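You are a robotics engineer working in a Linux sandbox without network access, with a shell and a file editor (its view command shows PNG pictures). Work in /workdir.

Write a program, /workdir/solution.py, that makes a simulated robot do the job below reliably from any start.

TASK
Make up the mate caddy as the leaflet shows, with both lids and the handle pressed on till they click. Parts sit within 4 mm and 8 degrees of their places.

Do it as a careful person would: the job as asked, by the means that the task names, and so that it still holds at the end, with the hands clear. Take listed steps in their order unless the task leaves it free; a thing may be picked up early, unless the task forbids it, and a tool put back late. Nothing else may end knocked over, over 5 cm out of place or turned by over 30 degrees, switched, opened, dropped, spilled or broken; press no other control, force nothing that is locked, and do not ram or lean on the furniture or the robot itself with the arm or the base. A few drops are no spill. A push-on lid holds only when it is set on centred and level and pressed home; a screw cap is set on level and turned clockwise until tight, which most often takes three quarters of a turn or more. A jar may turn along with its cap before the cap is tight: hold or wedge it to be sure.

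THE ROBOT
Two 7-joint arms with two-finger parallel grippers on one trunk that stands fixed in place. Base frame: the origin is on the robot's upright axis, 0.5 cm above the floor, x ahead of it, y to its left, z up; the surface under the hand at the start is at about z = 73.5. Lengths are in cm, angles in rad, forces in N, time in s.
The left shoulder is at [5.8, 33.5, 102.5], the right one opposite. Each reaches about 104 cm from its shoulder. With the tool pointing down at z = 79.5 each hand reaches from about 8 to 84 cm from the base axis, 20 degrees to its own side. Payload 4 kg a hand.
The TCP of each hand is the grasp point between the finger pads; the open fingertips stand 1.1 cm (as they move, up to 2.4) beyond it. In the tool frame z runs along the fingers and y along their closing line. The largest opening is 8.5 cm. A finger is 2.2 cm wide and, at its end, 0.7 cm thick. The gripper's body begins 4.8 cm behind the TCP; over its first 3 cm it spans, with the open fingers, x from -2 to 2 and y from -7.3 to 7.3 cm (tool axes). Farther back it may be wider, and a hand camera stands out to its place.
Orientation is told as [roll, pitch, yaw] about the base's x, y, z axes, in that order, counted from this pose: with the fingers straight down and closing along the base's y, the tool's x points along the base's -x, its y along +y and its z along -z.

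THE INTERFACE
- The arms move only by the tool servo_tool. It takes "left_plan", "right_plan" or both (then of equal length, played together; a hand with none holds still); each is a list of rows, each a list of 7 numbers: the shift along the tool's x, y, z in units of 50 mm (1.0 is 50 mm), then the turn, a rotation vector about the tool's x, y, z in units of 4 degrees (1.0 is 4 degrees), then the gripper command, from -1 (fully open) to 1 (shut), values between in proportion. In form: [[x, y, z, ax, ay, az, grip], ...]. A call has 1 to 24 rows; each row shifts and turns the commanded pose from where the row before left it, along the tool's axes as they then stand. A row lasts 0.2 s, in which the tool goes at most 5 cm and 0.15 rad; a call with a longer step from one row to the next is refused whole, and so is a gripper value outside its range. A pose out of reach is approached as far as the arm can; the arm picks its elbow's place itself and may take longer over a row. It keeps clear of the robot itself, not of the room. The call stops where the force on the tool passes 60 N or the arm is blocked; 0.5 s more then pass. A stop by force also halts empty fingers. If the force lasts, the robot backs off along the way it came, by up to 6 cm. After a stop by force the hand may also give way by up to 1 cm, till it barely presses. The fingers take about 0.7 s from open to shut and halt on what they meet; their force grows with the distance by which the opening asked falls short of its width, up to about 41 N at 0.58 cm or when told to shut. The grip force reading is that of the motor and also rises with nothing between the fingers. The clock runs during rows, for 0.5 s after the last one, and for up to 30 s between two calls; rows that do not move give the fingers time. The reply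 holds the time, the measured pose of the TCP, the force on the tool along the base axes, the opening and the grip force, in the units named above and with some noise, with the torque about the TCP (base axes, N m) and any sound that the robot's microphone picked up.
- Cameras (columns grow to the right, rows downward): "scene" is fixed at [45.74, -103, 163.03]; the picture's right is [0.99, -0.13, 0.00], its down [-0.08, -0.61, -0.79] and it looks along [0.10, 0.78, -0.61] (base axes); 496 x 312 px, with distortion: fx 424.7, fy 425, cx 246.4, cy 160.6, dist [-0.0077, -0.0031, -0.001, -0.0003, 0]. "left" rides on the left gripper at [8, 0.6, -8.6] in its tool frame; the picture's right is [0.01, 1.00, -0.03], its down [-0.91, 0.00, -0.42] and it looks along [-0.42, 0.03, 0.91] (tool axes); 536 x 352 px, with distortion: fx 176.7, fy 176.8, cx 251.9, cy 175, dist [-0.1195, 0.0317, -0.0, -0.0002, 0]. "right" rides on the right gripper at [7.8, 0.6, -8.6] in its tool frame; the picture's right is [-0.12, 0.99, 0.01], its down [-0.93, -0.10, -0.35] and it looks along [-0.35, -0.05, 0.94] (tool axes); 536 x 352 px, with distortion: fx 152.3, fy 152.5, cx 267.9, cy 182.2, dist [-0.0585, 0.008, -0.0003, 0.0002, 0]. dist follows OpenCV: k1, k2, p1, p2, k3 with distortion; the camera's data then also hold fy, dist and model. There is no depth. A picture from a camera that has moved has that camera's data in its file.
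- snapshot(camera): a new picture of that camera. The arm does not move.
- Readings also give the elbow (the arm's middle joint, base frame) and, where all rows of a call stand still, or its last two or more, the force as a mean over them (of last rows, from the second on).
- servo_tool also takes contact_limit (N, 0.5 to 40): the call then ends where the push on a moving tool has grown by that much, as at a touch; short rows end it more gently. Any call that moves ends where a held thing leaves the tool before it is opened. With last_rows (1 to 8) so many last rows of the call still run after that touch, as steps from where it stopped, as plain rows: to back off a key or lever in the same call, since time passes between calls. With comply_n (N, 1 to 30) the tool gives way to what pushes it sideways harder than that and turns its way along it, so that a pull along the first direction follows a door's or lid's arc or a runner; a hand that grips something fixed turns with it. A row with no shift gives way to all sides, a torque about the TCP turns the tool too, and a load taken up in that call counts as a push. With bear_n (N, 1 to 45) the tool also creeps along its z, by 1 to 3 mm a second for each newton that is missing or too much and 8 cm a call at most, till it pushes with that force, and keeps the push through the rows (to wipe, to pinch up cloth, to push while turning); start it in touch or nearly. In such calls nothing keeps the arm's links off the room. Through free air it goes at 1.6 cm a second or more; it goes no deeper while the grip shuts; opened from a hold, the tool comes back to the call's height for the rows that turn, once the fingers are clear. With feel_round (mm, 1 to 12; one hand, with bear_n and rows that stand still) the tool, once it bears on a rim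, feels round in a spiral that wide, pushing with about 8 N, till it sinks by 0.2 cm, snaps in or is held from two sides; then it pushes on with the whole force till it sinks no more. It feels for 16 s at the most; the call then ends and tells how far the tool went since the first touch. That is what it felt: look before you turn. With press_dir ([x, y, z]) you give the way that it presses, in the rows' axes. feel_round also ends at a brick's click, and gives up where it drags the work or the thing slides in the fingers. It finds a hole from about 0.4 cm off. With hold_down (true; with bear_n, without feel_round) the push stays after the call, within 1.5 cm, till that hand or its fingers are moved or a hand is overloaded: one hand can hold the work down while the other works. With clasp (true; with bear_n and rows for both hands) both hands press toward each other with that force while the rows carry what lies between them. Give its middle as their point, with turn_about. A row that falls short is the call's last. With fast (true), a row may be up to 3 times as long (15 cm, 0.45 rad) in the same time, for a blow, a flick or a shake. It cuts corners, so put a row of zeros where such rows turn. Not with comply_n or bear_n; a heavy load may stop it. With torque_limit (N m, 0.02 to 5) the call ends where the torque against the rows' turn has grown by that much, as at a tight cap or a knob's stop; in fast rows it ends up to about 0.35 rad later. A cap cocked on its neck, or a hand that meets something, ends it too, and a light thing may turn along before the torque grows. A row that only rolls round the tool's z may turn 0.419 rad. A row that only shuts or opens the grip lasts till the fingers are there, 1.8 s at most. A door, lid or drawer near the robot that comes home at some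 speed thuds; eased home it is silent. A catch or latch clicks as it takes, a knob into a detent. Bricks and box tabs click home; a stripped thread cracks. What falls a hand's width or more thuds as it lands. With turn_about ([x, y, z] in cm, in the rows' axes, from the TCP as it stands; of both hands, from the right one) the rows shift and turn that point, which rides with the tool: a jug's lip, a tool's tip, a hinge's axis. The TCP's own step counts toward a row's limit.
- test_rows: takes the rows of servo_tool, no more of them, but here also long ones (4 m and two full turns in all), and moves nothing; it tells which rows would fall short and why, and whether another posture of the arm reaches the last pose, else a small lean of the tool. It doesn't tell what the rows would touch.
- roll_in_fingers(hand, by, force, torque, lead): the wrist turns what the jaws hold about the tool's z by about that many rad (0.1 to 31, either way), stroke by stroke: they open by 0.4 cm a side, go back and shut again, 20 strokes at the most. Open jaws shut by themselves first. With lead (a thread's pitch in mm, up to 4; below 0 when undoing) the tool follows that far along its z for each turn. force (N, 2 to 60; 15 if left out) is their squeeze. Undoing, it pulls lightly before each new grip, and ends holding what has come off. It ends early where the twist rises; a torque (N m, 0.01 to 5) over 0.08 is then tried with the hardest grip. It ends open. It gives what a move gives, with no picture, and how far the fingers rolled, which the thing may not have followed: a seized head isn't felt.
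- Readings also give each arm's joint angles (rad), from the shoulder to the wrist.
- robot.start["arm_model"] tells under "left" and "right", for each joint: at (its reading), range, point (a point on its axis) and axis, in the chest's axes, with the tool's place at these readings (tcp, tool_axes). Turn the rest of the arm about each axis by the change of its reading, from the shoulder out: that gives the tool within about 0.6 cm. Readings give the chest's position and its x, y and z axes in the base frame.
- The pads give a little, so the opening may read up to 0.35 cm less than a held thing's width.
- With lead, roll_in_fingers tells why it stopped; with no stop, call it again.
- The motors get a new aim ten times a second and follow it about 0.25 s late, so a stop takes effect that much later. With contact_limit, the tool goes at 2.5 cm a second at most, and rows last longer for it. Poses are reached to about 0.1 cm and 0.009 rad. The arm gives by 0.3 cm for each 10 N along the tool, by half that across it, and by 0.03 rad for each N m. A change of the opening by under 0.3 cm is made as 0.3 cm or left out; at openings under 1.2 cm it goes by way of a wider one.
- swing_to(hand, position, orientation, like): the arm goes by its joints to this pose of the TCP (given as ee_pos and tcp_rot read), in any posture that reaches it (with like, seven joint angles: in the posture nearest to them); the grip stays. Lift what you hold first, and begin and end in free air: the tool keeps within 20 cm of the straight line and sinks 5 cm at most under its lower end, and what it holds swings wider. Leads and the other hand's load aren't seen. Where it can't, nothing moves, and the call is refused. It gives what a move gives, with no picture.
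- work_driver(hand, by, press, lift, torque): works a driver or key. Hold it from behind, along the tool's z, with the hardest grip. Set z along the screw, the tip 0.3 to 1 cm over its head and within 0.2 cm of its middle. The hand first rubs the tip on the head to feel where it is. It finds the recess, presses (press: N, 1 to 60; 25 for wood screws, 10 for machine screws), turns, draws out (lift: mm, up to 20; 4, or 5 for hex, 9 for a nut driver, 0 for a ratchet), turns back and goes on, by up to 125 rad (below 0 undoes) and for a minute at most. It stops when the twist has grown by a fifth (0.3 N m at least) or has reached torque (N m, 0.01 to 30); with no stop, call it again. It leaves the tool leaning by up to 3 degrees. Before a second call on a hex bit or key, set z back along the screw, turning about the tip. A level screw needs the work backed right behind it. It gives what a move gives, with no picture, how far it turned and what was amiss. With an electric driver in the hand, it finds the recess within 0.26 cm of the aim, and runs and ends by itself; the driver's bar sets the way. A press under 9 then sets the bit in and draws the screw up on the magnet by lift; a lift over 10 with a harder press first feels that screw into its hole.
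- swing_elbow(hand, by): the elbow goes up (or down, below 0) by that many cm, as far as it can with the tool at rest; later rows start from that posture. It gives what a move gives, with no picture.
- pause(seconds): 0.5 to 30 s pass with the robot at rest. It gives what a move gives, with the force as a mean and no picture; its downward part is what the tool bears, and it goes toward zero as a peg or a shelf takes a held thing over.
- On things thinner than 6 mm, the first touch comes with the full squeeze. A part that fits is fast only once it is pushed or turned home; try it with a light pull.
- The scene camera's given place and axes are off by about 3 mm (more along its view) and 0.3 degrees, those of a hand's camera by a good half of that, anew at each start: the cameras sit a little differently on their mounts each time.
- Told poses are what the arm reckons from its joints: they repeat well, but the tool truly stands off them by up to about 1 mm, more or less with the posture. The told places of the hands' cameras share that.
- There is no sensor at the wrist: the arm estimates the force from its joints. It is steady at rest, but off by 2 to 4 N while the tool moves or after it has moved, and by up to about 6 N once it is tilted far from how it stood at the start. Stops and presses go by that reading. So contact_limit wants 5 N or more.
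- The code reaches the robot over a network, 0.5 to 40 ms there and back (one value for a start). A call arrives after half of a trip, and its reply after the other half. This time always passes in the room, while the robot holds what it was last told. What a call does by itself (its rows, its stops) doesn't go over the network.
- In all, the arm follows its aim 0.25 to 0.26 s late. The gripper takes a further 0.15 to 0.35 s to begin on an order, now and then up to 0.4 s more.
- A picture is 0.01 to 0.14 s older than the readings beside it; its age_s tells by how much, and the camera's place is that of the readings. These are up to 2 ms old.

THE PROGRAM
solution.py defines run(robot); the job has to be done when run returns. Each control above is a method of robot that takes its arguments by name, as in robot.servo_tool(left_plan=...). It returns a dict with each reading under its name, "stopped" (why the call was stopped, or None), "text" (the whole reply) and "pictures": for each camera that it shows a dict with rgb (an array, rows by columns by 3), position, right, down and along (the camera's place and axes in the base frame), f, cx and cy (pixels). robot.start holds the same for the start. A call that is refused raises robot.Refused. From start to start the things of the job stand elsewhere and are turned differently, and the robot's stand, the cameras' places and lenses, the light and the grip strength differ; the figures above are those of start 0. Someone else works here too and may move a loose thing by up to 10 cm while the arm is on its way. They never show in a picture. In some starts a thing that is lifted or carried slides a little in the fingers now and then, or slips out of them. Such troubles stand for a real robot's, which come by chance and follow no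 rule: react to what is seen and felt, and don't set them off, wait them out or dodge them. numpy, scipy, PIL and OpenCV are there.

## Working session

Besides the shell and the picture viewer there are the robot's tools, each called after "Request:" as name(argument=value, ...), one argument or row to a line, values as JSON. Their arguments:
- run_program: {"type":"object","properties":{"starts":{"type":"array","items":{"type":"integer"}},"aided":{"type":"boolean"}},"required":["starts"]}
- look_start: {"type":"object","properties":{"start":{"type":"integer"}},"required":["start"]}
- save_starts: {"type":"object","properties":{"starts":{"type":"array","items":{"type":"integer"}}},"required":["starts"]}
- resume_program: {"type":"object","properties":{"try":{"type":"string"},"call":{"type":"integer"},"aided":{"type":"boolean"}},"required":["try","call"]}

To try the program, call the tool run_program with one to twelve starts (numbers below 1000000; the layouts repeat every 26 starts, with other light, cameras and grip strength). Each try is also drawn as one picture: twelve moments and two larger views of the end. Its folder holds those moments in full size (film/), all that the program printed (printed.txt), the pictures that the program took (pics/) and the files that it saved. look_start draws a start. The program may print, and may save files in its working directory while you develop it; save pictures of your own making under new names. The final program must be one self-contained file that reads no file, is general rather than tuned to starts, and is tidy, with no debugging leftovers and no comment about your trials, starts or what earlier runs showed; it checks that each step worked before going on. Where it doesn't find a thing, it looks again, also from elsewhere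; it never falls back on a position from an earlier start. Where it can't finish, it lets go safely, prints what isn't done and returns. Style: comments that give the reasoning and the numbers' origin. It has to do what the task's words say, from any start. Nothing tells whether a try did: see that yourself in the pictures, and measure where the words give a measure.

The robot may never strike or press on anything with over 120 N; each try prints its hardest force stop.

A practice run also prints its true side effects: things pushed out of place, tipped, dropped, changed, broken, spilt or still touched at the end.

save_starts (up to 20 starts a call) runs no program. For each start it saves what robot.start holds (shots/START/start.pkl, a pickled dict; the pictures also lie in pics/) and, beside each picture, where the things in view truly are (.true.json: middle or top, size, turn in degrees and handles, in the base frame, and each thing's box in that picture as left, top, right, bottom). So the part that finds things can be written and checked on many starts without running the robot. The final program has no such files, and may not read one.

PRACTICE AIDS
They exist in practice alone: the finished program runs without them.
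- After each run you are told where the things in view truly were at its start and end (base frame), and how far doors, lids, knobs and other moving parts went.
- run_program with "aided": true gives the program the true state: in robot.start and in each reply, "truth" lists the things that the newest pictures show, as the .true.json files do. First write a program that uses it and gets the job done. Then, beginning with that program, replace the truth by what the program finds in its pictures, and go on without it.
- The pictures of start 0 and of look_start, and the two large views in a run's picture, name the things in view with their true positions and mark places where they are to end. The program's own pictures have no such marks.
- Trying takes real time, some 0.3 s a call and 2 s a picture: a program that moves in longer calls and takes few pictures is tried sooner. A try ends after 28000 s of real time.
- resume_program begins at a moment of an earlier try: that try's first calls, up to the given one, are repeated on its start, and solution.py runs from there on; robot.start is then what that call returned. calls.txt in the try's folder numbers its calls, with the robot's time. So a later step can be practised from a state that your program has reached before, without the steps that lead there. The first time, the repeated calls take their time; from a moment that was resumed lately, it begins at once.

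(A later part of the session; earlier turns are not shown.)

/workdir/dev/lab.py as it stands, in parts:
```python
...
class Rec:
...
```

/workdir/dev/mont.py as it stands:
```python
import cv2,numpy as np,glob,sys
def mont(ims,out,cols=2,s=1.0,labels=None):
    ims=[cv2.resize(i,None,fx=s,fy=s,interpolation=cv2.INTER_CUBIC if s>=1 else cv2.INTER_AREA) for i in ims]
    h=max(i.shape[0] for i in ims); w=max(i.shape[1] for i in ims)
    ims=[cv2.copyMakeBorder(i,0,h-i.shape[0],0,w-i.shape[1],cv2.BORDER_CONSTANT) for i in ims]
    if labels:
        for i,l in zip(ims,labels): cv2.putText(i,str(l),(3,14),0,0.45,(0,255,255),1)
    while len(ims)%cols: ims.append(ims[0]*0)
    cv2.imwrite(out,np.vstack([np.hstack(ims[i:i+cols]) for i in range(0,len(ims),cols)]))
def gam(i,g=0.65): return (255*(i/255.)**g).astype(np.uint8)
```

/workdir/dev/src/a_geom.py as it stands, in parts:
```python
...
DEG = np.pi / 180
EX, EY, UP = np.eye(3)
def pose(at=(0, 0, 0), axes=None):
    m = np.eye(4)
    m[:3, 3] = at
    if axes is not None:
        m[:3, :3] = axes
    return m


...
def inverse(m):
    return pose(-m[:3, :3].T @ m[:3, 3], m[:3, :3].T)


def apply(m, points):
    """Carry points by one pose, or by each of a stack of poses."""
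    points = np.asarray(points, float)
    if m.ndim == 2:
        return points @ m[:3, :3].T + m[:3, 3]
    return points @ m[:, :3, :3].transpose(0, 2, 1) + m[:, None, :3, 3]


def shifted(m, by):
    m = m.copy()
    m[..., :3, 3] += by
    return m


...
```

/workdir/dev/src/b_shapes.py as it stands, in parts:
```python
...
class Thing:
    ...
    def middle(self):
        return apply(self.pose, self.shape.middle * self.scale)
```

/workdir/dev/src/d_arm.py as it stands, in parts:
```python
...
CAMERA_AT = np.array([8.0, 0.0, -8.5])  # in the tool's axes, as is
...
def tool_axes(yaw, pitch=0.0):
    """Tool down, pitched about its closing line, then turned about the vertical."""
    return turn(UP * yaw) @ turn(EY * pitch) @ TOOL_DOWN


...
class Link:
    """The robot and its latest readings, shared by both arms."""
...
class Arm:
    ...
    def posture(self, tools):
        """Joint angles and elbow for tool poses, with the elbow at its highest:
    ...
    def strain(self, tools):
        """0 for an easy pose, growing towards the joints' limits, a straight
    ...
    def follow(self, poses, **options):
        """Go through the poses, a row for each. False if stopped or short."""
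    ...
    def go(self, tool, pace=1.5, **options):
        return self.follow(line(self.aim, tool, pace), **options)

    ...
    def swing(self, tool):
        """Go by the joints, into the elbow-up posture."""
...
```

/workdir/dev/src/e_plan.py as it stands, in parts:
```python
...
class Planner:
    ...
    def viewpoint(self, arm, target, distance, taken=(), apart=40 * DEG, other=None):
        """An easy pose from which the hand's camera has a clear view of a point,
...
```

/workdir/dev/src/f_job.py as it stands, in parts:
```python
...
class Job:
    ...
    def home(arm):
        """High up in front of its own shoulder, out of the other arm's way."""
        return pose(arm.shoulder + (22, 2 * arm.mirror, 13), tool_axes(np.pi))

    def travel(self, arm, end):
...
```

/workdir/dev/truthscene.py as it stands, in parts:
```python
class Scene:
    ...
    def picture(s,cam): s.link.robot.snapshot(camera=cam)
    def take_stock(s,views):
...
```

View /tmp/a.png

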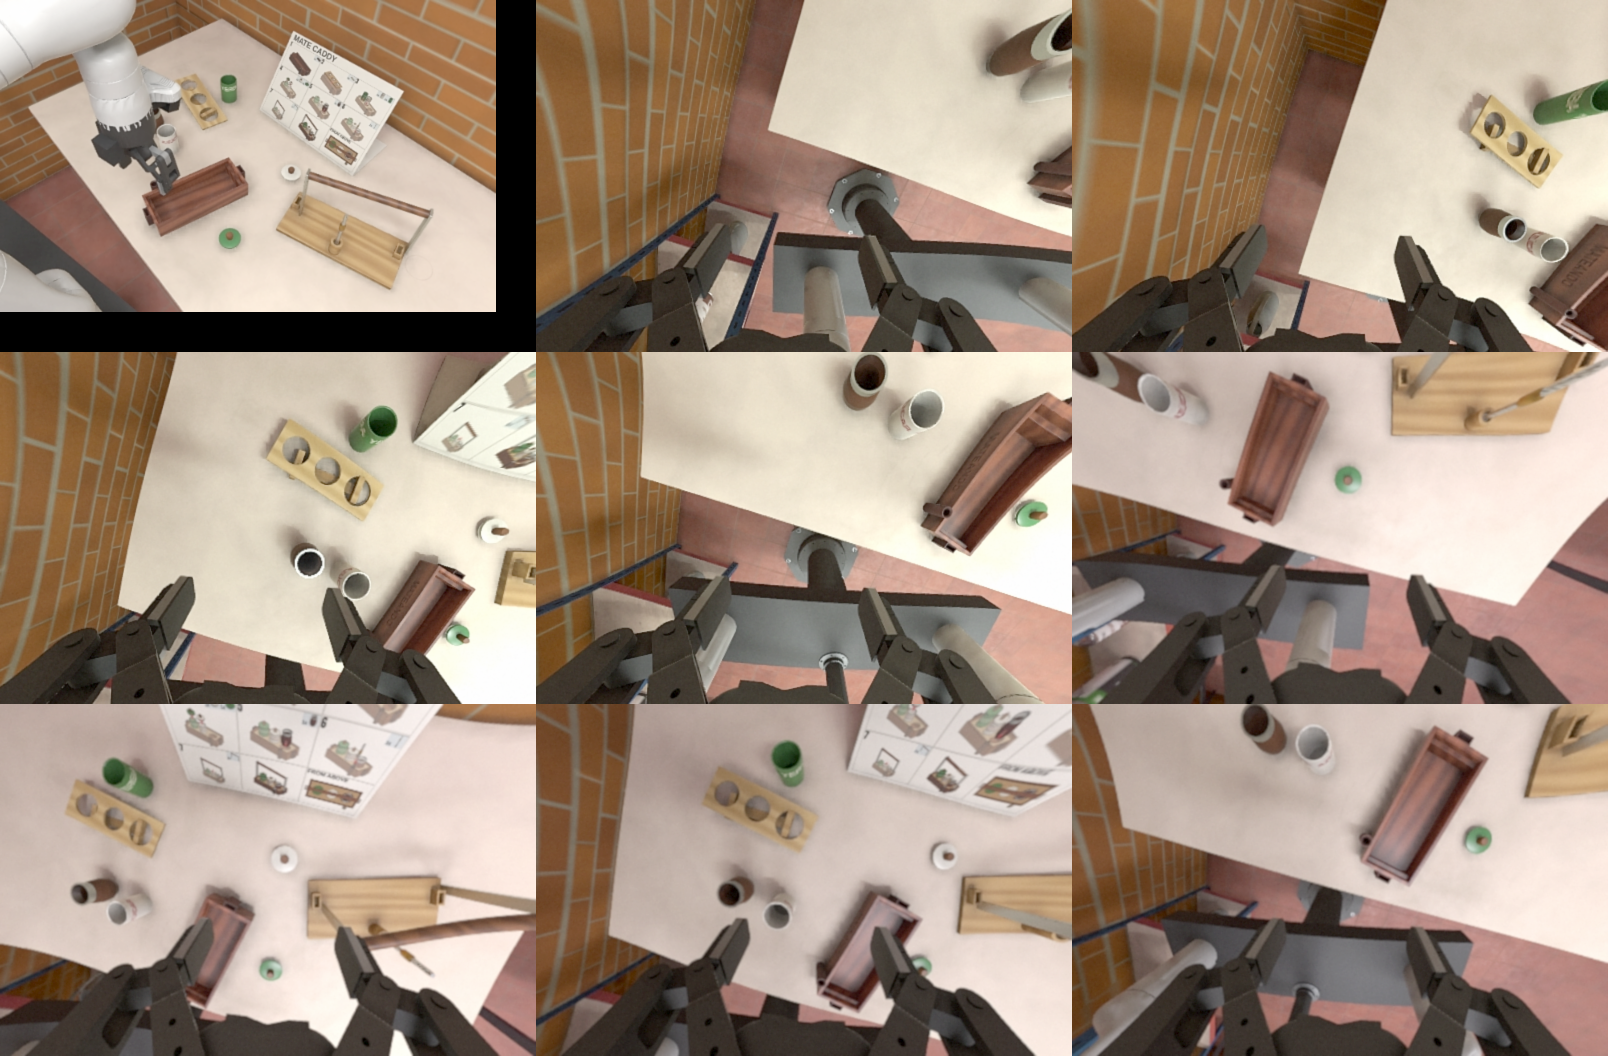

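```bash
cd /workdir/dev; cat > t5.py <<'E'
from lab import *
r=Rec(7); a=r.arms[0]; print(a.shoulder,a.hand,a.upper,a.fore)
for x,y in ((38,42),(40,42),(64,42),(64,13),(40,13),(38,13)):
    for p in (16,20,24,28):
        m=pose((x,y,103),tool_axes(np.pi,p*DEG)); print(x,y,p,a.strain(m).round(2),a.posture(m)[0])
import pickle
for s in range(0,39):
    d=pickle.load(open(f'/workdir/shots/{s}/start.pkl','rb')); p=d['pictures']
    print(s,np.round(p['scene']['position']),round(p['scene']['f']),p['scene']['rgb'].shape,round(p['left']['f']),round(p['right']['f']),p['left']['rgb'].shape,np.round(d['left_ee_pos']),np.round(d['right_ee_pos']),np.round(d['chest position'],1))
E
python t5.py
```

```text
[  5.99  33.   102.49] 30.950042003202515 42.07532055730532 31.44115773949808
38 42 16 0.0 [-0.37 -0.1  -0.    2.05 -0.12  0.93  0.43]
38 42 20 0.0 [-0.4  -0.14 -0.    2.1  -0.18  0.86  0.49]
38 42 24 0.0 [-0.43 -0.18 -0.    2.16 -0.24  0.79  0.57]
38 42 28 0.01 [-0.48 -0.21 -0.    2.22 -0.33  0.72  0.68]
40 42 16 0.0 [-0.34 -0.05 -0.    2.   -0.12  0.93  0.4 ]
40 42 20 0.0 [-0.37 -0.09 -0.    2.06 -0.16  0.85  0.46]
40 42 24 0.0 [-0.4  -0.13 -0.    2.12 -0.23  0.77  0.53]
40 42 28 0.0 [-0.43 -0.16 -0.    2.18 -0.31  0.7   0.63]
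64 42 16 0.0 [-0.18  0.49  0.    1.31 -0.06  1.07  0.2 ]
64 42 20 0.0 [-0.19  0.44  0.    1.4  -0.08  0.96  0.22]
64 42 24 0.0 [-0.2   0.4   0.    1.49 -0.11  0.84  0.25]
64 42 28 0.0 [-0.2   0.37  0.    1.58 -0.14  0.72  0.29]
64 13 16 0.0 [ 0.38  0.56  0.    1.18  0.11  1.14 -0.42]
64 13 20 0.0 [ 0.4   0.52  0.    1.28  0.16  1.03 -0.46]
64 13 24 0.0 [ 0.41  0.48  0.    1.37  0.21  0.92 -0.51]
64 13 28 0.0 [ 0.43  0.44  0.    1.45  0.27  0.81 -0.58]
40 13 16 0.0 [ 0.67  0.08  0.    1.88  0.21  0.98 -0.76]
40 13 20 0.0 [ 0.71  0.05  0.    1.93  0.28  0.91 -0.85]
40 13 24 0.0 [ 0.75  0.02  0.    1.99  0.38  0.86 -0.96]
40 13 28 0.0 [ 0.8  -0.   -0.    2.04  0.48  0.81 -1.09]
38 13 16 0.0 [ 0.71  0.04  0.    1.91  0.22  0.98 -0.81]
38 13 20 0.0 [ 0.75  0.01  0.    1.97  0.3   0.92 -0.9 ]
38 13 24 0.0 [ 0.8  -0.01 -0.    2.02  0.39  0.87 -1.01]
38 13 28 0.0 [ 0.85 -0.04 -0.    2.08  0.5   0.83 -1.14]
0 [  46. -103.  163.] 425 (312, 496, 3) 177 152 (352, 536, 3) [ 42.  20. 111.] [ 44. -15. 106.] [  0.   -0.  102.5]
1 [ 33.  83. 145.] 357 (312, 496, 3) 153 164 (352, 536, 3) [ 35.  13. 115.] [ 39. -25. 114.] [  0.    0.  102.5]
2 [ 24. -89. 145.] 377 (312, 496, 3) 182 168 (352, 536, 3) [ 36.   9. 114.] [ 41. -20. 111.] [  0.   -0.  102.5]
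3 [ 23. -95. 153.] 374 (312, 496, 3) 188 153 (352, 536, 3) [ 46.  -2. 114.] [ 45. -44. 112.] [  0.    0.  102.5]
4 [ 22.  95. 184.] 433 (312, 496, 3) 166 155 (352, 536, 3) [ 42.  19. 112.] [ 44. -14. 109.] [ -0.   -0.  102.5]
5 [  26. -120.  165.] 420 (312, 496, 3) 164 158 (352, 536, 3) [ 45.  11. 111.] [ 48. -40. 104.] [  0.    0.  102.5]
6 [   1. -142.  189.] 420 (312, 496, 3) 160 178 (352, 536, 3) [ 45.  10. 105.] [ 48. -41. 107.] [  0.    0.  102.5]
7 [  5. -72. 166.] 393 (312, 496, 3) 185 176 (352, 536, 3) [ 54.  -3. 110.] [ 42. -47. 108.] [ -0.    0.  102.5]
8 [ 29. -69. 164.] 433 (312, 496, 3) 280 199 (352, 536, 3) [ 39.  25. 114.] [ 45.  -9. 111.] [ -0.    0.  102.5]
9 [ 57. -67. 161.] 333 (312, 496, 3) 165 155 (352, 536, 3) [ 42.  18. 109.] [ 43. -17. 113.] [  0.    0.  102.5]
10 [-27. -84. 229.] 425 (312, 496, 3) 146 193 (352, 536, 3) [ 44.  15. 105.] [ 45. -31. 110.] [  0.    0.  102.5]
11 [ 53. -64. 165.] 362 (312, 496, 3) 178 150 (352, 536, 3) [ 48.  26. 109.] [ 44. -14. 110.] [  0.   -0.  102.5]
12 [ 41.  53. 169.] 309 (312, 496, 3) 167 217 (352, 536, 3) [ 41.  21. 114.] [ 40. -22. 114.] [  0.   -0.  102.5]
13 [  32. -126.  169.] 416 (312, 496, 3) 187 160 (352, 536, 3) [ 54.   7. 107.] [ 48. -40. 106.] [ -0.    0.  102.5]
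14 [  10. -120.  162.] 412 (312, 496, 3) 186 188 (352, 536, 3) [ 45.   7. 109.] [ 47. -35. 110.] [ -0.    0.  102.5]
15 [ -4. -96. 234.] 425 (312, 496, 3) 146 168 (352, 536, 3) [ 43.  16. 114.] [ 45. -30. 110.] [  0.   -0.  102.5]
16 [ 37. -61. 166.] 333 (312, 496, 3) 144 148 (352, 536, 3) [ 42.  18. 113.] [ 41. -20. 114.] [ -0.    0.  102.5]
17 [ 47.  67. 153.] 362 (312, 496, 3) 171 198 (352, 536, 3) [ 43.  16. 113.] [ 39. -24. 112.] [ -0.   -0.  102.5]
18 [  2. -74. 144.] 416 (312, 496, 3) 167 187 (352, 536, 3) [ 44.  12. 111.] [ 41. -22. 114.] [ -0.    0.  102.5]
19 [ 25. -77. 180.] 420 (312, 496, 3) 182 195 (352, 536, 3) [ 44.  32. 110.] [ 45.  -7. 105.] [ -0.    0.  102.5]
20 [ 46.  72. 142.] 355 (312, 496, 3) 172 196 (352, 536, 3) [ 44.  12. 107.] [ 44. -32. 111.] [  0.    0.  102.5]
21 [ 42.  68. 163.] 321 (312, 496, 3) 177 171 (352, 536, 3) [ 42.  19. 107.] [ 48. -25. 106.] [  0.   -0.  102.5]
22 [ 39.  66. 152.] 351 (312, 496, 3) 169 145 (352, 536, 3) [ 46.   5. 115.] [ 51. -39. 107.] [ -0.   -0.  102.5]
23 [ 31.  18. 214.] 420 (312, 496, 3) 160 175 (352, 536, 3) [ 50.  22. 105.] [ 48. -26. 108.] [  0.   -0.  102.5]
24 [  5. -90. 138.] 425 (312, 496, 3) 181 152 (352, 536, 3) [ 54.   0. 106.] [ 44. -45. 110.] [ -0.    0.  102.5]
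25 [ 43.  53. 142.] 438 (312, 496, 3) 153 152 (352, 536, 3) [ 46.   1. 114.] [ 50. -56. 104.] [ -0.    0.  102.5]
26 [ 57. -53. 168.] 378 (312, 496, 3) 180 174 (352, 536, 3) [ 44.  15. 107.] [ 43. -17. 111.] [  0.    0.  102.5]
27 [  14. -115.  163.] 442 (312, 496, 3) 160 163 (352, 536, 3) [ 44.  14. 110.] [ 42. -18. 114.] [  0.   -0.  102.5]
28 [ 29.  66. 155.] 366 (312, 496, 3) 175 187 (352, 536, 3) [ 44.  14. 108.] [ 48. -26. 105.] [ -0.    0.  102.5]
29 [  25. -104.  141.] 422 (312, 496, 3) 166 155 (352, 536, 3) [ 46.  -3. 114.] [ 41. -35. 113.] [  0.    0.  102.5]
30 [  26. -113.  159.] 416 (312, 496, 3) 144 183 (352, 536, 3) [ 45.  30. 107.] [ 44. -12. 113.] [  0.    0.  102.5]
31 [  31. -104.  185.] 429 (312, 496, 3) 147 163 (352, 536, 3) [ 45.   7. 105.] [ 50. -38. 104.] [  0.   -0.  102.5]
32 [ 36. -68. 168.] 361 (312, 496, 3) 146 164 (352, 536, 3) [ 54.   6. 109.] [ 45. -30. 110.] [ -0.   -0.  102.5]
33 [ 20. -91. 161.] 397 (312, 496, 3) 165 149 (352, 536, 3) [ 54.  -1. 108.] [ 43. -45. 112.] [  0.    0.  102.5]
34 [ 26.  94. 184.] 416 (312, 496, 3) 154 168 (352, 536, 3) [ 42.  19. 110.] [ 44. -13. 109.] [  0.   -0.  102.5]
35 [ 52. -82. 141.] 397 (312, 496, 3) 171 175 (352, 536, 3) [ 44.  13. 112.] [ 48. -26. 107.] [ -0.   -0.  102.5]
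36 [ 30.  64. 169.] 296 (312, 496, 3) 154 179 (352, 536, 3) [ 43.  15. 106.] [ 45. -30. 108.] [ -0.    0.  102.5]
37 [ 51. -73. 156.] 397 (312, 496, 3) 237 168 (352, 536, 3) [ 44.  14. 107.] [ 41. -22. 109.] [ -0.   -0.  102.5]
38 [ 58.  90. 184.] 433 (312, 496, 3) 156 190 (352, 536, 3) [ 41.  20. 109.] [ 50. -20. 105.] [ -0.    0.  102.5]
```

```bash
cd /workdir/dev; cat > t5.py <<'E'
from lab import *
A=[]
for s in range(0,39):
    d=pickle.load(open(f'/workdir/shots/{s}/start.pkl','rb')); l=Link(types.SimpleNamespace(start=d))
    for sd in('left','right'):
        a=Arm(l,sd); p=d['pictures'][sd]; m=inverse(a.tool)@pose(p['position'],np.c_[p['right'],p['down'],p['along']]); A.append(np.r_[m[:3,3],m[:3,2],p['f']])
A=np.array(A); print(A.min(0),A.max(0),A.mean(0)); print(A[A[:,-1]>200])
E
python t5.py
cat > probe_survey.py <<'E'
def survey(self):
    views = []
    for arm in self.arms:
        if arm.aim[2, 3] < 105:
            arm.go(shifted(arm.aim, (105 - arm.aim[2, 3]) * UP), 4)
        arm.swing(self.home(arm))
    for arm in self.arms:
        for x, y in ((40, 42), (64, 42), (64, 13), (40, 13)):
            arm.go(pose((x, y * arm.mirror, 103), tool_axes(np.pi, 26 * DEG)), 4.5)
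            arm.follow([arm.aim])
            views.append(self.scene.picture(arm.side))
        arm.go(self.home(arm), 4.5)
    views.append(self.scene.picture("scene"))
    self.scene.take_stock(views)
    import types
    for arm in self.arms:
        taken=[]
        for k in range(4):
            tool=self.planner.viewpoint(arm,self.scene.box.middle(),27,taken)
            self.travel(arm,tool); arm.follow([arm.aim]); self.scene.picture(arm.side)
            taken.append(types.SimpleNamespace(eye=apply(tool,CAMERA_AT),pose=pose(axes=tool[:3,[1,0,2]])))
Job.work=survey
E
cat src/a_geom.py src/b_shapes.py src/d_arm.py truthscene.py src/e_plan.py src/f_job.py probe_survey.py devtail.py > ../solution.py
```

```text
[  7.24  -0.63  -8.75  -0.51  -0.07   0.86 144.4 ] [  8.44   0.61  -8.05  -0.35   0.07   0.94 280.4 ] [  7.91   0.01  -8.4   -0.42  -0.     0.9  170.92]
[[  7.24  -0.1   -8.05  -0.46  -0.07   0.88 280.4 ]
 [  7.69  -0.55  -8.61  -0.48  -0.     0.88 216.7 ]
 [  8.19  -0.07  -8.53  -0.35   0.05   0.94 237.4 ]]
```

Request:
run_program(
  starts=[16,17,18,19,20,21,22,23,24,25,26,27],
  aided=true,
)

```text
start 16: the program ran to its end; ended at 118 s after 62 calls; force stops 0; side effects: none; picture: runs/016_start16/film.png
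truly, at the start (base frame, cm): mate caddy box middle [67.5, 3.4, 77.7], turned -135.0 degrees; well plate middle [71.0, 32.8, 76.9], turned 63.0 degrees; yerba tin middle [47.4, 0.9, 78.5], turned -59.0 degrees; sugar tin middle [47.2, 30.1, 78.5], turned 175.0 degrees; mate gourd middle [81.0, 28.2, 78.5], turned -137.0 degrees; bombilla middle [59.7, -35.4, 83.2], turned 179.0 degrees; yerba tin lid middle [50.5, -14.7, 76.2], turned -92.0 degrees; sugar tin lid middle [84.6, -28.4, 76.2], turned -107.0 degrees; caddy handle middle [65.6, -36.6, 83.9], turned 124.0 degrees
truly, at the end (base frame, cm): mate caddy box middle [67.5, 3.4, 77.7], turned -135.0 degrees; well plate middle [71.0, 32.8, 76.9], turned 63.0 degrees; yerba tin middle [47.4, 0.9, 78.5], turned -59.0 degrees; sugar tin middle [47.2, 30.1, 78.5], turned 175.0 degrees; mate gourd middle [81.0, 28.2, 78.5], turned -137.0 degrees; bombilla middle [59.7, -35.4, 83.2], turned 179.0 degrees; yerba tin lid middle [50.5, -14.7, 76.2], turned -92.0 degrees; sugar tin lid middle [84.6, -28.4, 76.2], turned -107.0 degrees; caddy handle middle [65.6, -36.6, 83.9], turned 124.0 degrees; ribbed rest middle [71.1, 33.1, 75.8], turned -105.0 degrees; parts board middle [63.6, -35.8, 77.3], turned -66.0 degrees; leaflet middle [94.7, -4.2, 87.4], turned -88.0 degrees

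start 17: the program ran to its end; ended at 100 s after 59 calls; force stops 0; side effects: none; picture: runs/016_start17/film.png
truly, at the start (base frame, cm): mate caddy box middle [57.7, -8.2, 76.8], turned -89.0 degrees; well plate middle [77.4, 20.5, 75.3], turned -84.0 degrees; yerba tin middle [52.0, 28.9, 77.6], turned -161.0 degrees; sugar tin middle [43.3, -9.2, 77.6], turned -21.0 degrees; mate gourd middle [60.0, 15.5, 77.6], turned -83.0 degrees; bombilla middle [55.6, -37.3, 82.6], turned -58.0 degrees; yerba tin lid middle [32.2, -32.2, 75.2], turned -92.0 degrees; sugar tin lid middle [76.4, -2.6, 75.2], turned -72.0 degrees; caddy handle middle [62.8, -38.5, 83.3], turned 77.0 degrees
truly, at the end (base frame, cm): mate caddy box middle [57.7, -8.2, 76.8], turned -89.0 degrees; well plate middle [77.4, 20.5, 75.3], turned -84.0 degrees; yerba tin middle [52.0, 28.9, 77.6], turned -161.0 degrees; sugar tin middle [43.3, -9.2, 77.6], turned -21.0 degrees; mate gourd middle [60.0, 15.5, 77.6], turned -83.0 degrees; bombilla middle [55.6, -37.3, 82.6], turned -58.0 degrees; yerba tin lid middle [32.2, -32.2, 75.2], turned -92.0 degrees; sugar tin lid middle [76.4, -2.6, 75.2], turned -72.0 degrees; caddy handle middle [62.8, -38.5, 83.3], turned 77.0 degrees; parts board middle [59.7, -39.0, 76.4], turned -113.0 degrees; leaflet middle [94.9, -16.9, 87.9], turned -103.0 degrees

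start 18: the program ran to its end; ended at 103 s after 58 calls; force stops 0; side effects: none; picture: runs/016_start18/film.png
truly, at the start (base frame, cm): mate caddy box middle [64.2, -7.8, 77.5], turned 1.0 degrees; well plate middle [81.4, 15.6, 75.0], turned -94.0 degrees; yerba tin middle [42.0, 20.3, 78.5], turned -141.0 degrees; sugar tin middle [65.2, 38.5, 78.5], turned -2.0 degrees; mate gourd middle [71.8, 15.9, 78.5], turned 57.0 degrees; bombilla middle [67.7, -39.0, 83.8], turned -146.0 degrees; yerba tin lid middle [40.4, -16.9, 75.8], turned -47.0 degrees; sugar tin lid middle [52.5, -42.5, 75.8], turned -175.0 degrees; caddy handle middle [76.7, -37.5, 84.6], turned 69.0 degrees
truly, at the end (base frame, cm): mate caddy box middle [64.2, -7.8, 77.5], turned 1.0 degrees; well plate middle [81.4, 15.6, 75.0], turned -94.0 degrees; yerba tin middle [42.0, 20.3, 78.5], turned -141.0 degrees; sugar tin middle [65.2, 38.5, 78.5], turned -2.0 degrees; mate gourd middle [71.8, 15.9, 78.5], turned 57.0 degrees; bombilla middle [67.7, -39.0, 83.8], turned -146.0 degrees; yerba tin lid middle [40.4, -16.9, 75.8], turned -47.0 degrees; sugar tin lid middle [52.5, -42.5, 75.8], turned -175.0 degrees; caddy handle middle [76.7, -37.5, 84.6], turned 69.0 degrees; ribbed rest middle [84.9, 12.2, 75.2], turned -135.0 degrees; parts board middle [74.3, -38.1, 77.1], turned -96.0 degrees

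start 19: the program ran to its end; ended at 100 s after 60 calls; force stops 0; side effects: none; picture: runs/016_start19/film.png
truly, at the start (base frame, cm): mate caddy box middle [55.4, 8.9, 77.2], turned 121.0 degrees; well plate middle [72.8, 37.2, 76.3], turned 98.0 degrees; yerba tin middle [66.7, 53.5, 78.1], turned 129.0 degrees; sugar tin middle [46.3, 45.3, 78.1], turned -148.0 degrees; mate gourd middle [48.7, 33.0, 78.1], turned -110.0 degrees; bombilla middle [81.1, -12.3, 83.0], turned -128.0 degrees; yerba tin lid middle [75.4, 18.2, 75.6], turned -137.0 degrees; sugar tin lid middle [59.4, -13.5, 75.6], turned -31.0 degrees; caddy handle middle [84.9, -12.7, 83.7], turned 92.0 degrees
truly, at the end (base frame, cm): mate caddy box middle [55.4, 8.9, 77.2], turned 121.0 degrees; well plate middle [72.8, 37.2, 76.3], turned 98.0 degrees; yerba tin middle [66.7, 53.5, 78.1], turned 129.0 degrees; sugar tin middle [46.3, 45.3, 78.1], turned -148.0 degrees; mate gourd middle [48.7, 33.0, 78.1], turned -110.0 degrees; bombilla middle [81.1, -12.3, 83.0], turned -128.0 degrees; yerba tin lid middle [75.4, 18.2, 75.6], turned -137.0 degrees; sugar tin lid middle [59.4, -13.5, 75.6], turned -31.0 degrees; caddy handle middle [84.9, -12.7, 83.7], turned 92.0 degrees; ribbed rest middle [72.9, 36.7, 75.1], turned -71.0 degrees

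start 20: the program ran to its end; ended at 103 s after 59 calls; force stops 0; side effects: none; picture: runs/016_start20/film.png
truly, at the start (base frame, cm): mate caddy box middle [57.3, -9.2, 76.3], turned -93.0 degrees; well plate middle [65.5, 23.0, 75.4], turned 49.0 degrees; yerba tin middle [72.8, -0.8, 77.1], turned 19.0 degrees; sugar tin middle [69.5, -16.0, 77.1], turned -144.0 degrees; mate gourd middle [34.7, 14.0, 77.1], turned -7.0 degrees; bombilla middle [60.0, -41.2, 81.9], turned -89.0 degrees; yerba tin lid middle [40.8, -4.9, 74.7], turned 104.0 degrees; sugar tin lid middle [45.1, -29.6, 74.7], turned -148.0 degrees; caddy handle middle [67.6, -40.1, 82.6], turned 87.0 degrees; ribbed rest middle [65.2, 23.0, 74.3], turned -104.0 degrees; parts board middle [65.2, -39.9, 75.9], turned -93.0 degrees
truly, at the end (base frame, cm): mate caddy box middle [57.3, -9.2, 76.3], turned -93.0 degrees; well plate middle [65.5, 23.0, 75.4], turned 49.0 degrees; yerba tin middle [72.8, -0.8, 77.1], turned 19.0 degrees; sugar tin middle [69.5, -16.0, 77.1], turned -144.0 degrees; mate gourd middle [34.7, 14.0, 77.1], turned -7.0 degrees; bombilla middle [60.0, -41.2, 81.9], turned -89.0 degrees; yerba tin lid middle [40.8, -4.9, 74.7], turned 104.0 degrees; sugar tin lid middle [45.1, -29.6, 74.7], turned -148.0 degrees; caddy handle middle [67.6, -40.1, 82.6], turned 87.0 degrees; ribbed rest middle [65.2, 23.0, 74.3], turned -104.0 degrees; leaflet middle [89.2, -3.0, 86.7], turned -99.0 degrees

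start 21: the program ran to its end; ended at 99 s after 59 calls; force stops 0; side effects: none; picture: runs/016_start21/film.png
truly, at the start (base frame, cm): mate caddy box middle [50.1, 8.4, 77.9], turned 170.0 degrees; well plate middle [72.6, 36.6, 77.0], turned -100.0 degrees; yerba tin middle [47.4, -4.8, 78.8], turned -145.0 degrees; sugar tin middle [78.2, 11.5, 78.8], turned -49.0 degrees; mate gourd middle [57.4, 26.3, 78.8], turned -130.0 degrees; bombilla middle [68.9, -28.7, 84.0], turned -96.0 degrees; yerba tin lid middle [63.5, -4.1, 76.2], turned 175.0 degrees; sugar tin lid middle [48.8, -17.6, 76.2], turned -32.0 degrees; caddy handle middle [76.0, -29.5, 84.8], turned -96.0 degrees; parts board middle [73.5, -29.2, 77.5], turned -96.0 degrees
truly, at the end (base frame, cm): mate caddy box middle [50.1, 8.4, 77.9], turned 170.0 degrees; well plate middle [72.6, 36.6, 77.0], turned -100.0 degrees; yerba tin middle [47.4, -4.8, 78.8], turned -145.0 degrees; sugar tin middle [78.2, 11.5, 78.8], turned -49.0 degrees; mate gourd middle [57.4, 26.3, 78.8], turned -130.0 degrees; bombilla middle [68.9, -28.7, 84.0], turned -96.0 degrees; yerba tin lid middle [63.5, -4.1, 76.2], turned 175.0 degrees; sugar tin lid middle [48.8, -17.6, 76.2], turned -32.0 degrees; caddy handle middle [76.0, -29.5, 84.8], turned -96.0 degrees

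start 22: the program ran to its end; ended at 118 s after 61 calls; force stops 0; side effects: none; picture: runs/016_start22/film.png
truly, at the start (base frame, cm): mate caddy box middle [70.8, -12.3, 77.0], turned 62.0 degrees; well plate middle [79.7, 15.1, 76.2], turned 80.0 degrees; yerba tin middle [58.6, -2.5, 77.8], turned 113.0 degrees; sugar tin middle [58.1, 27.8, 77.8], turned 139.0 degrees; mate gourd middle [56.4, 11.1, 77.8], turned -20.0 degrees; bombilla middle [59.2, -43.1, 82.6], turned 64.0 degrees; yerba tin lid middle [34.5, -42.8, 75.5], turned -28.0 degrees; sugar tin lid middle [52.0, -6.8, 75.5], turned -99.0 degrees; caddy handle middle [64.5, -48.4, 83.3], turned -142.0 degrees; parts board middle [62.3, -48.0, 76.6], turned -127.0 degrees
truly, at the end (base frame, cm): mate caddy box middle [70.8, -12.3, 77.0], turned 62.0 degrees; well plate middle [79.7, 15.1, 76.2], turned 80.0 degrees; yerba tin middle [58.6, -2.5, 77.8], turned 113.0 degrees; sugar tin middle [58.1, 27.8, 77.8], turned 139.0 degrees; mate gourd middle [56.4, 11.1, 77.8], turned -20.0 degrees; bombilla middle [59.2, -43.1, 82.6], turned 64.0 degrees; yerba tin lid middle [34.5, -42.8, 75.5], turned -28.0 degrees; sugar tin lid middle [52.0, -6.8, 75.5], turned -99.0 degrees; caddy handle middle [64.5, -48.4, 83.3], turned -142.0 degrees; parts board middle [62.3, -48.0, 76.6], turned -127.0 degrees; leaflet middle [91.1, -33.6, 86.5], turned -99.0 degrees; ribbed rest middle [79.6, 15.4, 75.0], turned -102.0 degrees

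start 23: the program ran to its end; ended at 111 s after 62 calls; force stops 0; side effects: none; picture: runs/016_start23/film.png
truly, at the start (base frame, cm): mate caddy box middle [68.7, -8.1, 77.1], turned -105.0 degrees; well plate middle [86.9, 17.4, 75.6], turned -111.0 degrees; yerba tin middle [74.5, 16.3, 78.0], turned 105.0 degrees; sugar tin middle [58.0, 7.0, 78.0], turned 66.0 degrees; mate gourd middle [72.1, 33.2, 78.0], turned 163.0 degrees; bombilla middle [63.3, -39.8, 83.1], turned -92.0 degrees; yerba tin lid middle [58.4, -6.2, 75.5], turned -160.0 degrees; sugar tin lid middle [48.5, -28.2, 75.5], turned -149.0 degrees; caddy handle middle [71.3, -41.6, 83.8], turned 89.0 degrees; parts board middle [68.8, -41.5, 76.7], turned -91.0 degrees
truly, at the end (base frame, cm): mate caddy box middle [68.7, -8.1, 77.1], turned -105.0 degrees; well plate middle [86.9, 17.4, 75.6], turned -111.0 degrees; yerba tin middle [74.5, 16.3, 78.0], turned 105.0 degrees; sugar tin middle [58.0, 7.0, 78.0], turned 66.0 degrees; mate gourd middle [72.1, 33.2, 78.0], turned 163.0 degrees; bombilla middle [63.3, -39.8, 83.1], turned -92.0 degrees; yerba tin lid middle [58.4, -6.2, 75.5], turned -160.0 degrees; sugar tin lid middle [48.5, -28.2, 75.5], turned -149.0 degrees; caddy handle middle [71.3, -41.6, 83.8], turned 89.0 degrees; parts board middle [68.8, -41.5, 76.7], turned -91.0 degrees; leaflet middle [103.5, -9.4, 87.3], turned -97.0 degrees

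start 24: the program ran to its end; ended at 96 s after 57 calls; force stops 0; side effects: none; picture: runs/016_start24/film.png
truly, at the start (base frame, cm): mate caddy box middle [43.7, -16.8, 75.8], turned -6.0 degrees; well plate middle [81.2, 6.6, 75.1], turned -75.0 degrees; yerba tin middle [60.5, 10.7, 76.7], turned 136.0 degrees; sugar tin middle [54.9, 0.4, 76.7], turned -147.0 degrees; mate gourd middle [64.8, -14.3, 76.7], turned 104.0 degrees; bombilla middle [51.9, -48.9, 81.3], turned 53.0 degrees; yerba tin lid middle [76.5, -18.3, 74.4], turned 90.0 degrees; sugar tin lid middle [40.7, -32.3, 74.4], turned -16.0 degrees; caddy handle middle [58.1, -54.1, 82.0], turned 68.0 degrees; parts board middle [56.0, -53.2, 75.5], turned -112.0 degrees; ribbed rest middle [81.1, 6.3, 73.9], turned -79.0 degrees
truly, at the end (base frame, cm): mate caddy box middle [43.7, -16.8, 75.8], turned -6.0 degrees; well plate middle [81.2, 6.6, 75.1], turned -75.0 degrees; yerba tin middle [60.5, 10.7, 76.7], turned 136.0 degrees; sugar tin middle [54.9, 0.4, 76.7], turned -147.0 degrees; mate gourd middle [64.8, -14.3, 76.7], turned 104.0 degrees; bombilla middle [51.9, -48.9, 81.3], turned 53.0 degrees; yerba tin lid middle [76.5, -18.3, 74.4], turned 90.0 degrees; sugar tin lid middle [40.7, -32.3, 74.4], turned -16.0 degrees; caddy handle middle [58.1, -54.1, 82.0], turned 68.0 degrees; ribbed rest middle [81.1, 6.3, 73.9], turned -79.0 degrees

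start 25: the program ran to its end; ended at 103 s after 60 calls; force stops 0; side effects: none; picture: runs/016_start25/film.png
truly, at the start (base frame, cm): mate caddy box middle [64.0, -22.6, 76.5], turned -119.0 degrees; well plate middle [87.5, -2.6, 75.0], turned -72.0 degrees; yerba tin middle [60.1, 3.5, 77.4], turned -122.0 degrees; sugar tin middle [68.0, 7.0, 77.4], turned 11.0 degrees; mate gourd middle [47.0, -23.2, 77.4], turned 7.0 degrees; bombilla middle [61.6, -52.7, 82.2], turned -12.0 degrees; yerba tin lid middle [73.6, -33.7, 75.0], turned 90.0 degrees; sugar tin lid middle [30.6, -38.2, 75.0], turned -44.0 degrees; caddy handle middle [68.3, -56.2, 83.0], turned 80.0 degrees; parts board middle [65.9, -55.8, 76.1], turned -100.0 degrees
truly, at the end (base frame, cm): mate caddy box middle [64.0, -22.6, 76.5], turned -119.0 degrees; well plate middle [87.5, -2.6, 75.0], turned -72.0 degrees; yerba tin middle [60.1, 3.5, 77.4], turned -122.0 degrees; sugar tin middle [68.0, 7.0, 77.4], turned 11.0 degrees; mate gourd middle [47.0, -23.2, 77.4], turned 7.0 degrees; bombilla middle [61.6, -52.7, 82.2], turned -12.0 degrees; yerba tin lid middle [73.6, -33.7, 75.0], turned 90.0 degrees; sugar tin lid middle [30.6, -38.2, 75.0], turned -44.0 degrees; caddy handle middle [68.3, -56.2, 83.0], turned 80.0 degrees; ribbed rest middle [87.5, -2.6, 74.5], turned -72.0 degrees; leaflet middle [89.9, -41.8, 87.2], turned -105.0 degrees; parts board middle [65.9, -55.8, 76.1], turned -100.0 degrees

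start 26: the program ran to its end; ended at 98 s after 58 calls; force stops 0; side effects: none; picture: runs/016_start26/film.png
truly, at the start (base frame, cm): mate caddy box middle [68.5, 4.9, 76.3], turned -104.0 degrees; well plate middle [67.2, 41.0, 75.5], turned 87.0 degrees; yerba tin middle [50.9, 10.3, 77.2], turned -117.0 degrees; sugar tin middle [77.9, 0.7, 77.2], turned -41.0 degrees; mate gourd middle [47.7, 17.1, 77.2], turned -82.0 degrees; bombilla middle [73.2, -24.1, 82.0], turned -45.0 degrees; yerba tin lid middle [54.5, -12.3, 74.8], turned -41.0 degrees; sugar tin lid middle [52.5, -26.6, 74.8], turned -113.0 degrees; caddy handle middle [76.3, -25.3, 82.7], turned 56.0 degrees
truly, at the end (base frame, cm): mate caddy box middle [68.5, 4.9, 76.3], turned -104.0 degrees; well plate middle [67.2, 41.0, 75.5], turned 87.0 degrees; yerba tin middle [50.9, 10.3, 77.2], turned -117.0 degrees; sugar tin middle [77.9, 0.7, 77.2], turned -41.0 degrees; mate gourd middle [47.7, 17.1, 77.2], turned -82.0 degrees; bombilla middle [73.2, -24.1, 82.0], turned -45.0 degrees; yerba tin lid middle [54.5, -12.3, 74.8], turned -41.0 degrees; sugar tin lid middle [52.5, -26.6, 74.8], turned -113.0 degrees; caddy handle middle [76.3, -25.3, 82.7], turned 56.0 degrees; parts board middle [75.1, -26.5, 75.9], turned -120.0 degrees

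start 27: the program ran to its end; ended at 102 s after 60 calls; force stops 0; side effects: none; picture: runs/016_start27/film.png
truly, at the start (base frame, cm): mate caddy box middle [65.6, -0.5, 77.5], turned -126.0 degrees; well plate middle [76.1, 32.2, 76.4], turned -107.0 degrees; yerba tin middle [42.1, 5.1, 78.5], turned 29.0 degrees; sugar tin middle [56.0, 20.2, 78.5], turned -33.0 degrees; mate gourd middle [45.6, 22.1, 78.5], turned 103.0 degrees; bombilla middle [63.1, -36.3, 83.7], turned -144.0 degrees; yerba tin lid middle [39.8, -12.8, 75.8], turned -8.0 degrees; sugar tin lid middle [49.1, -39.1, 75.8], turned 135.0 degrees; caddy handle middle [71.1, -39.2, 84.5], turned 90.0 degrees
truly, at the end (base frame, cm): mate caddy box middle [65.6, -0.5, 77.5], turned -126.0 degrees; well plate middle [76.1, 32.2, 76.4], turned -107.0 degrees; yerba tin middle [42.1, 5.1, 78.5], turned 29.0 degrees; sugar tin middle [56.0, 20.2, 78.5], turned -33.0 degrees; mate gourd middle [45.6, 22.1, 78.5], turned 103.0 degrees; bombilla middle [63.1, -36.3, 83.7], turned -144.0 degrees; yerba tin lid middle [39.8, -12.8, 75.8], turned -8.0 degrees; sugar tin lid middle [49.1, -39.1, 75.8], turned 135.0 degrees; caddy handle middle [71.1, -39.2, 84.5], turned 90.0 degrees; parts board middle [68.2, -38.0, 77.1], turned -86.0 degrees; leaflet middle [93.0, -11.6, 87.9], turned -93.0 degrees
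```

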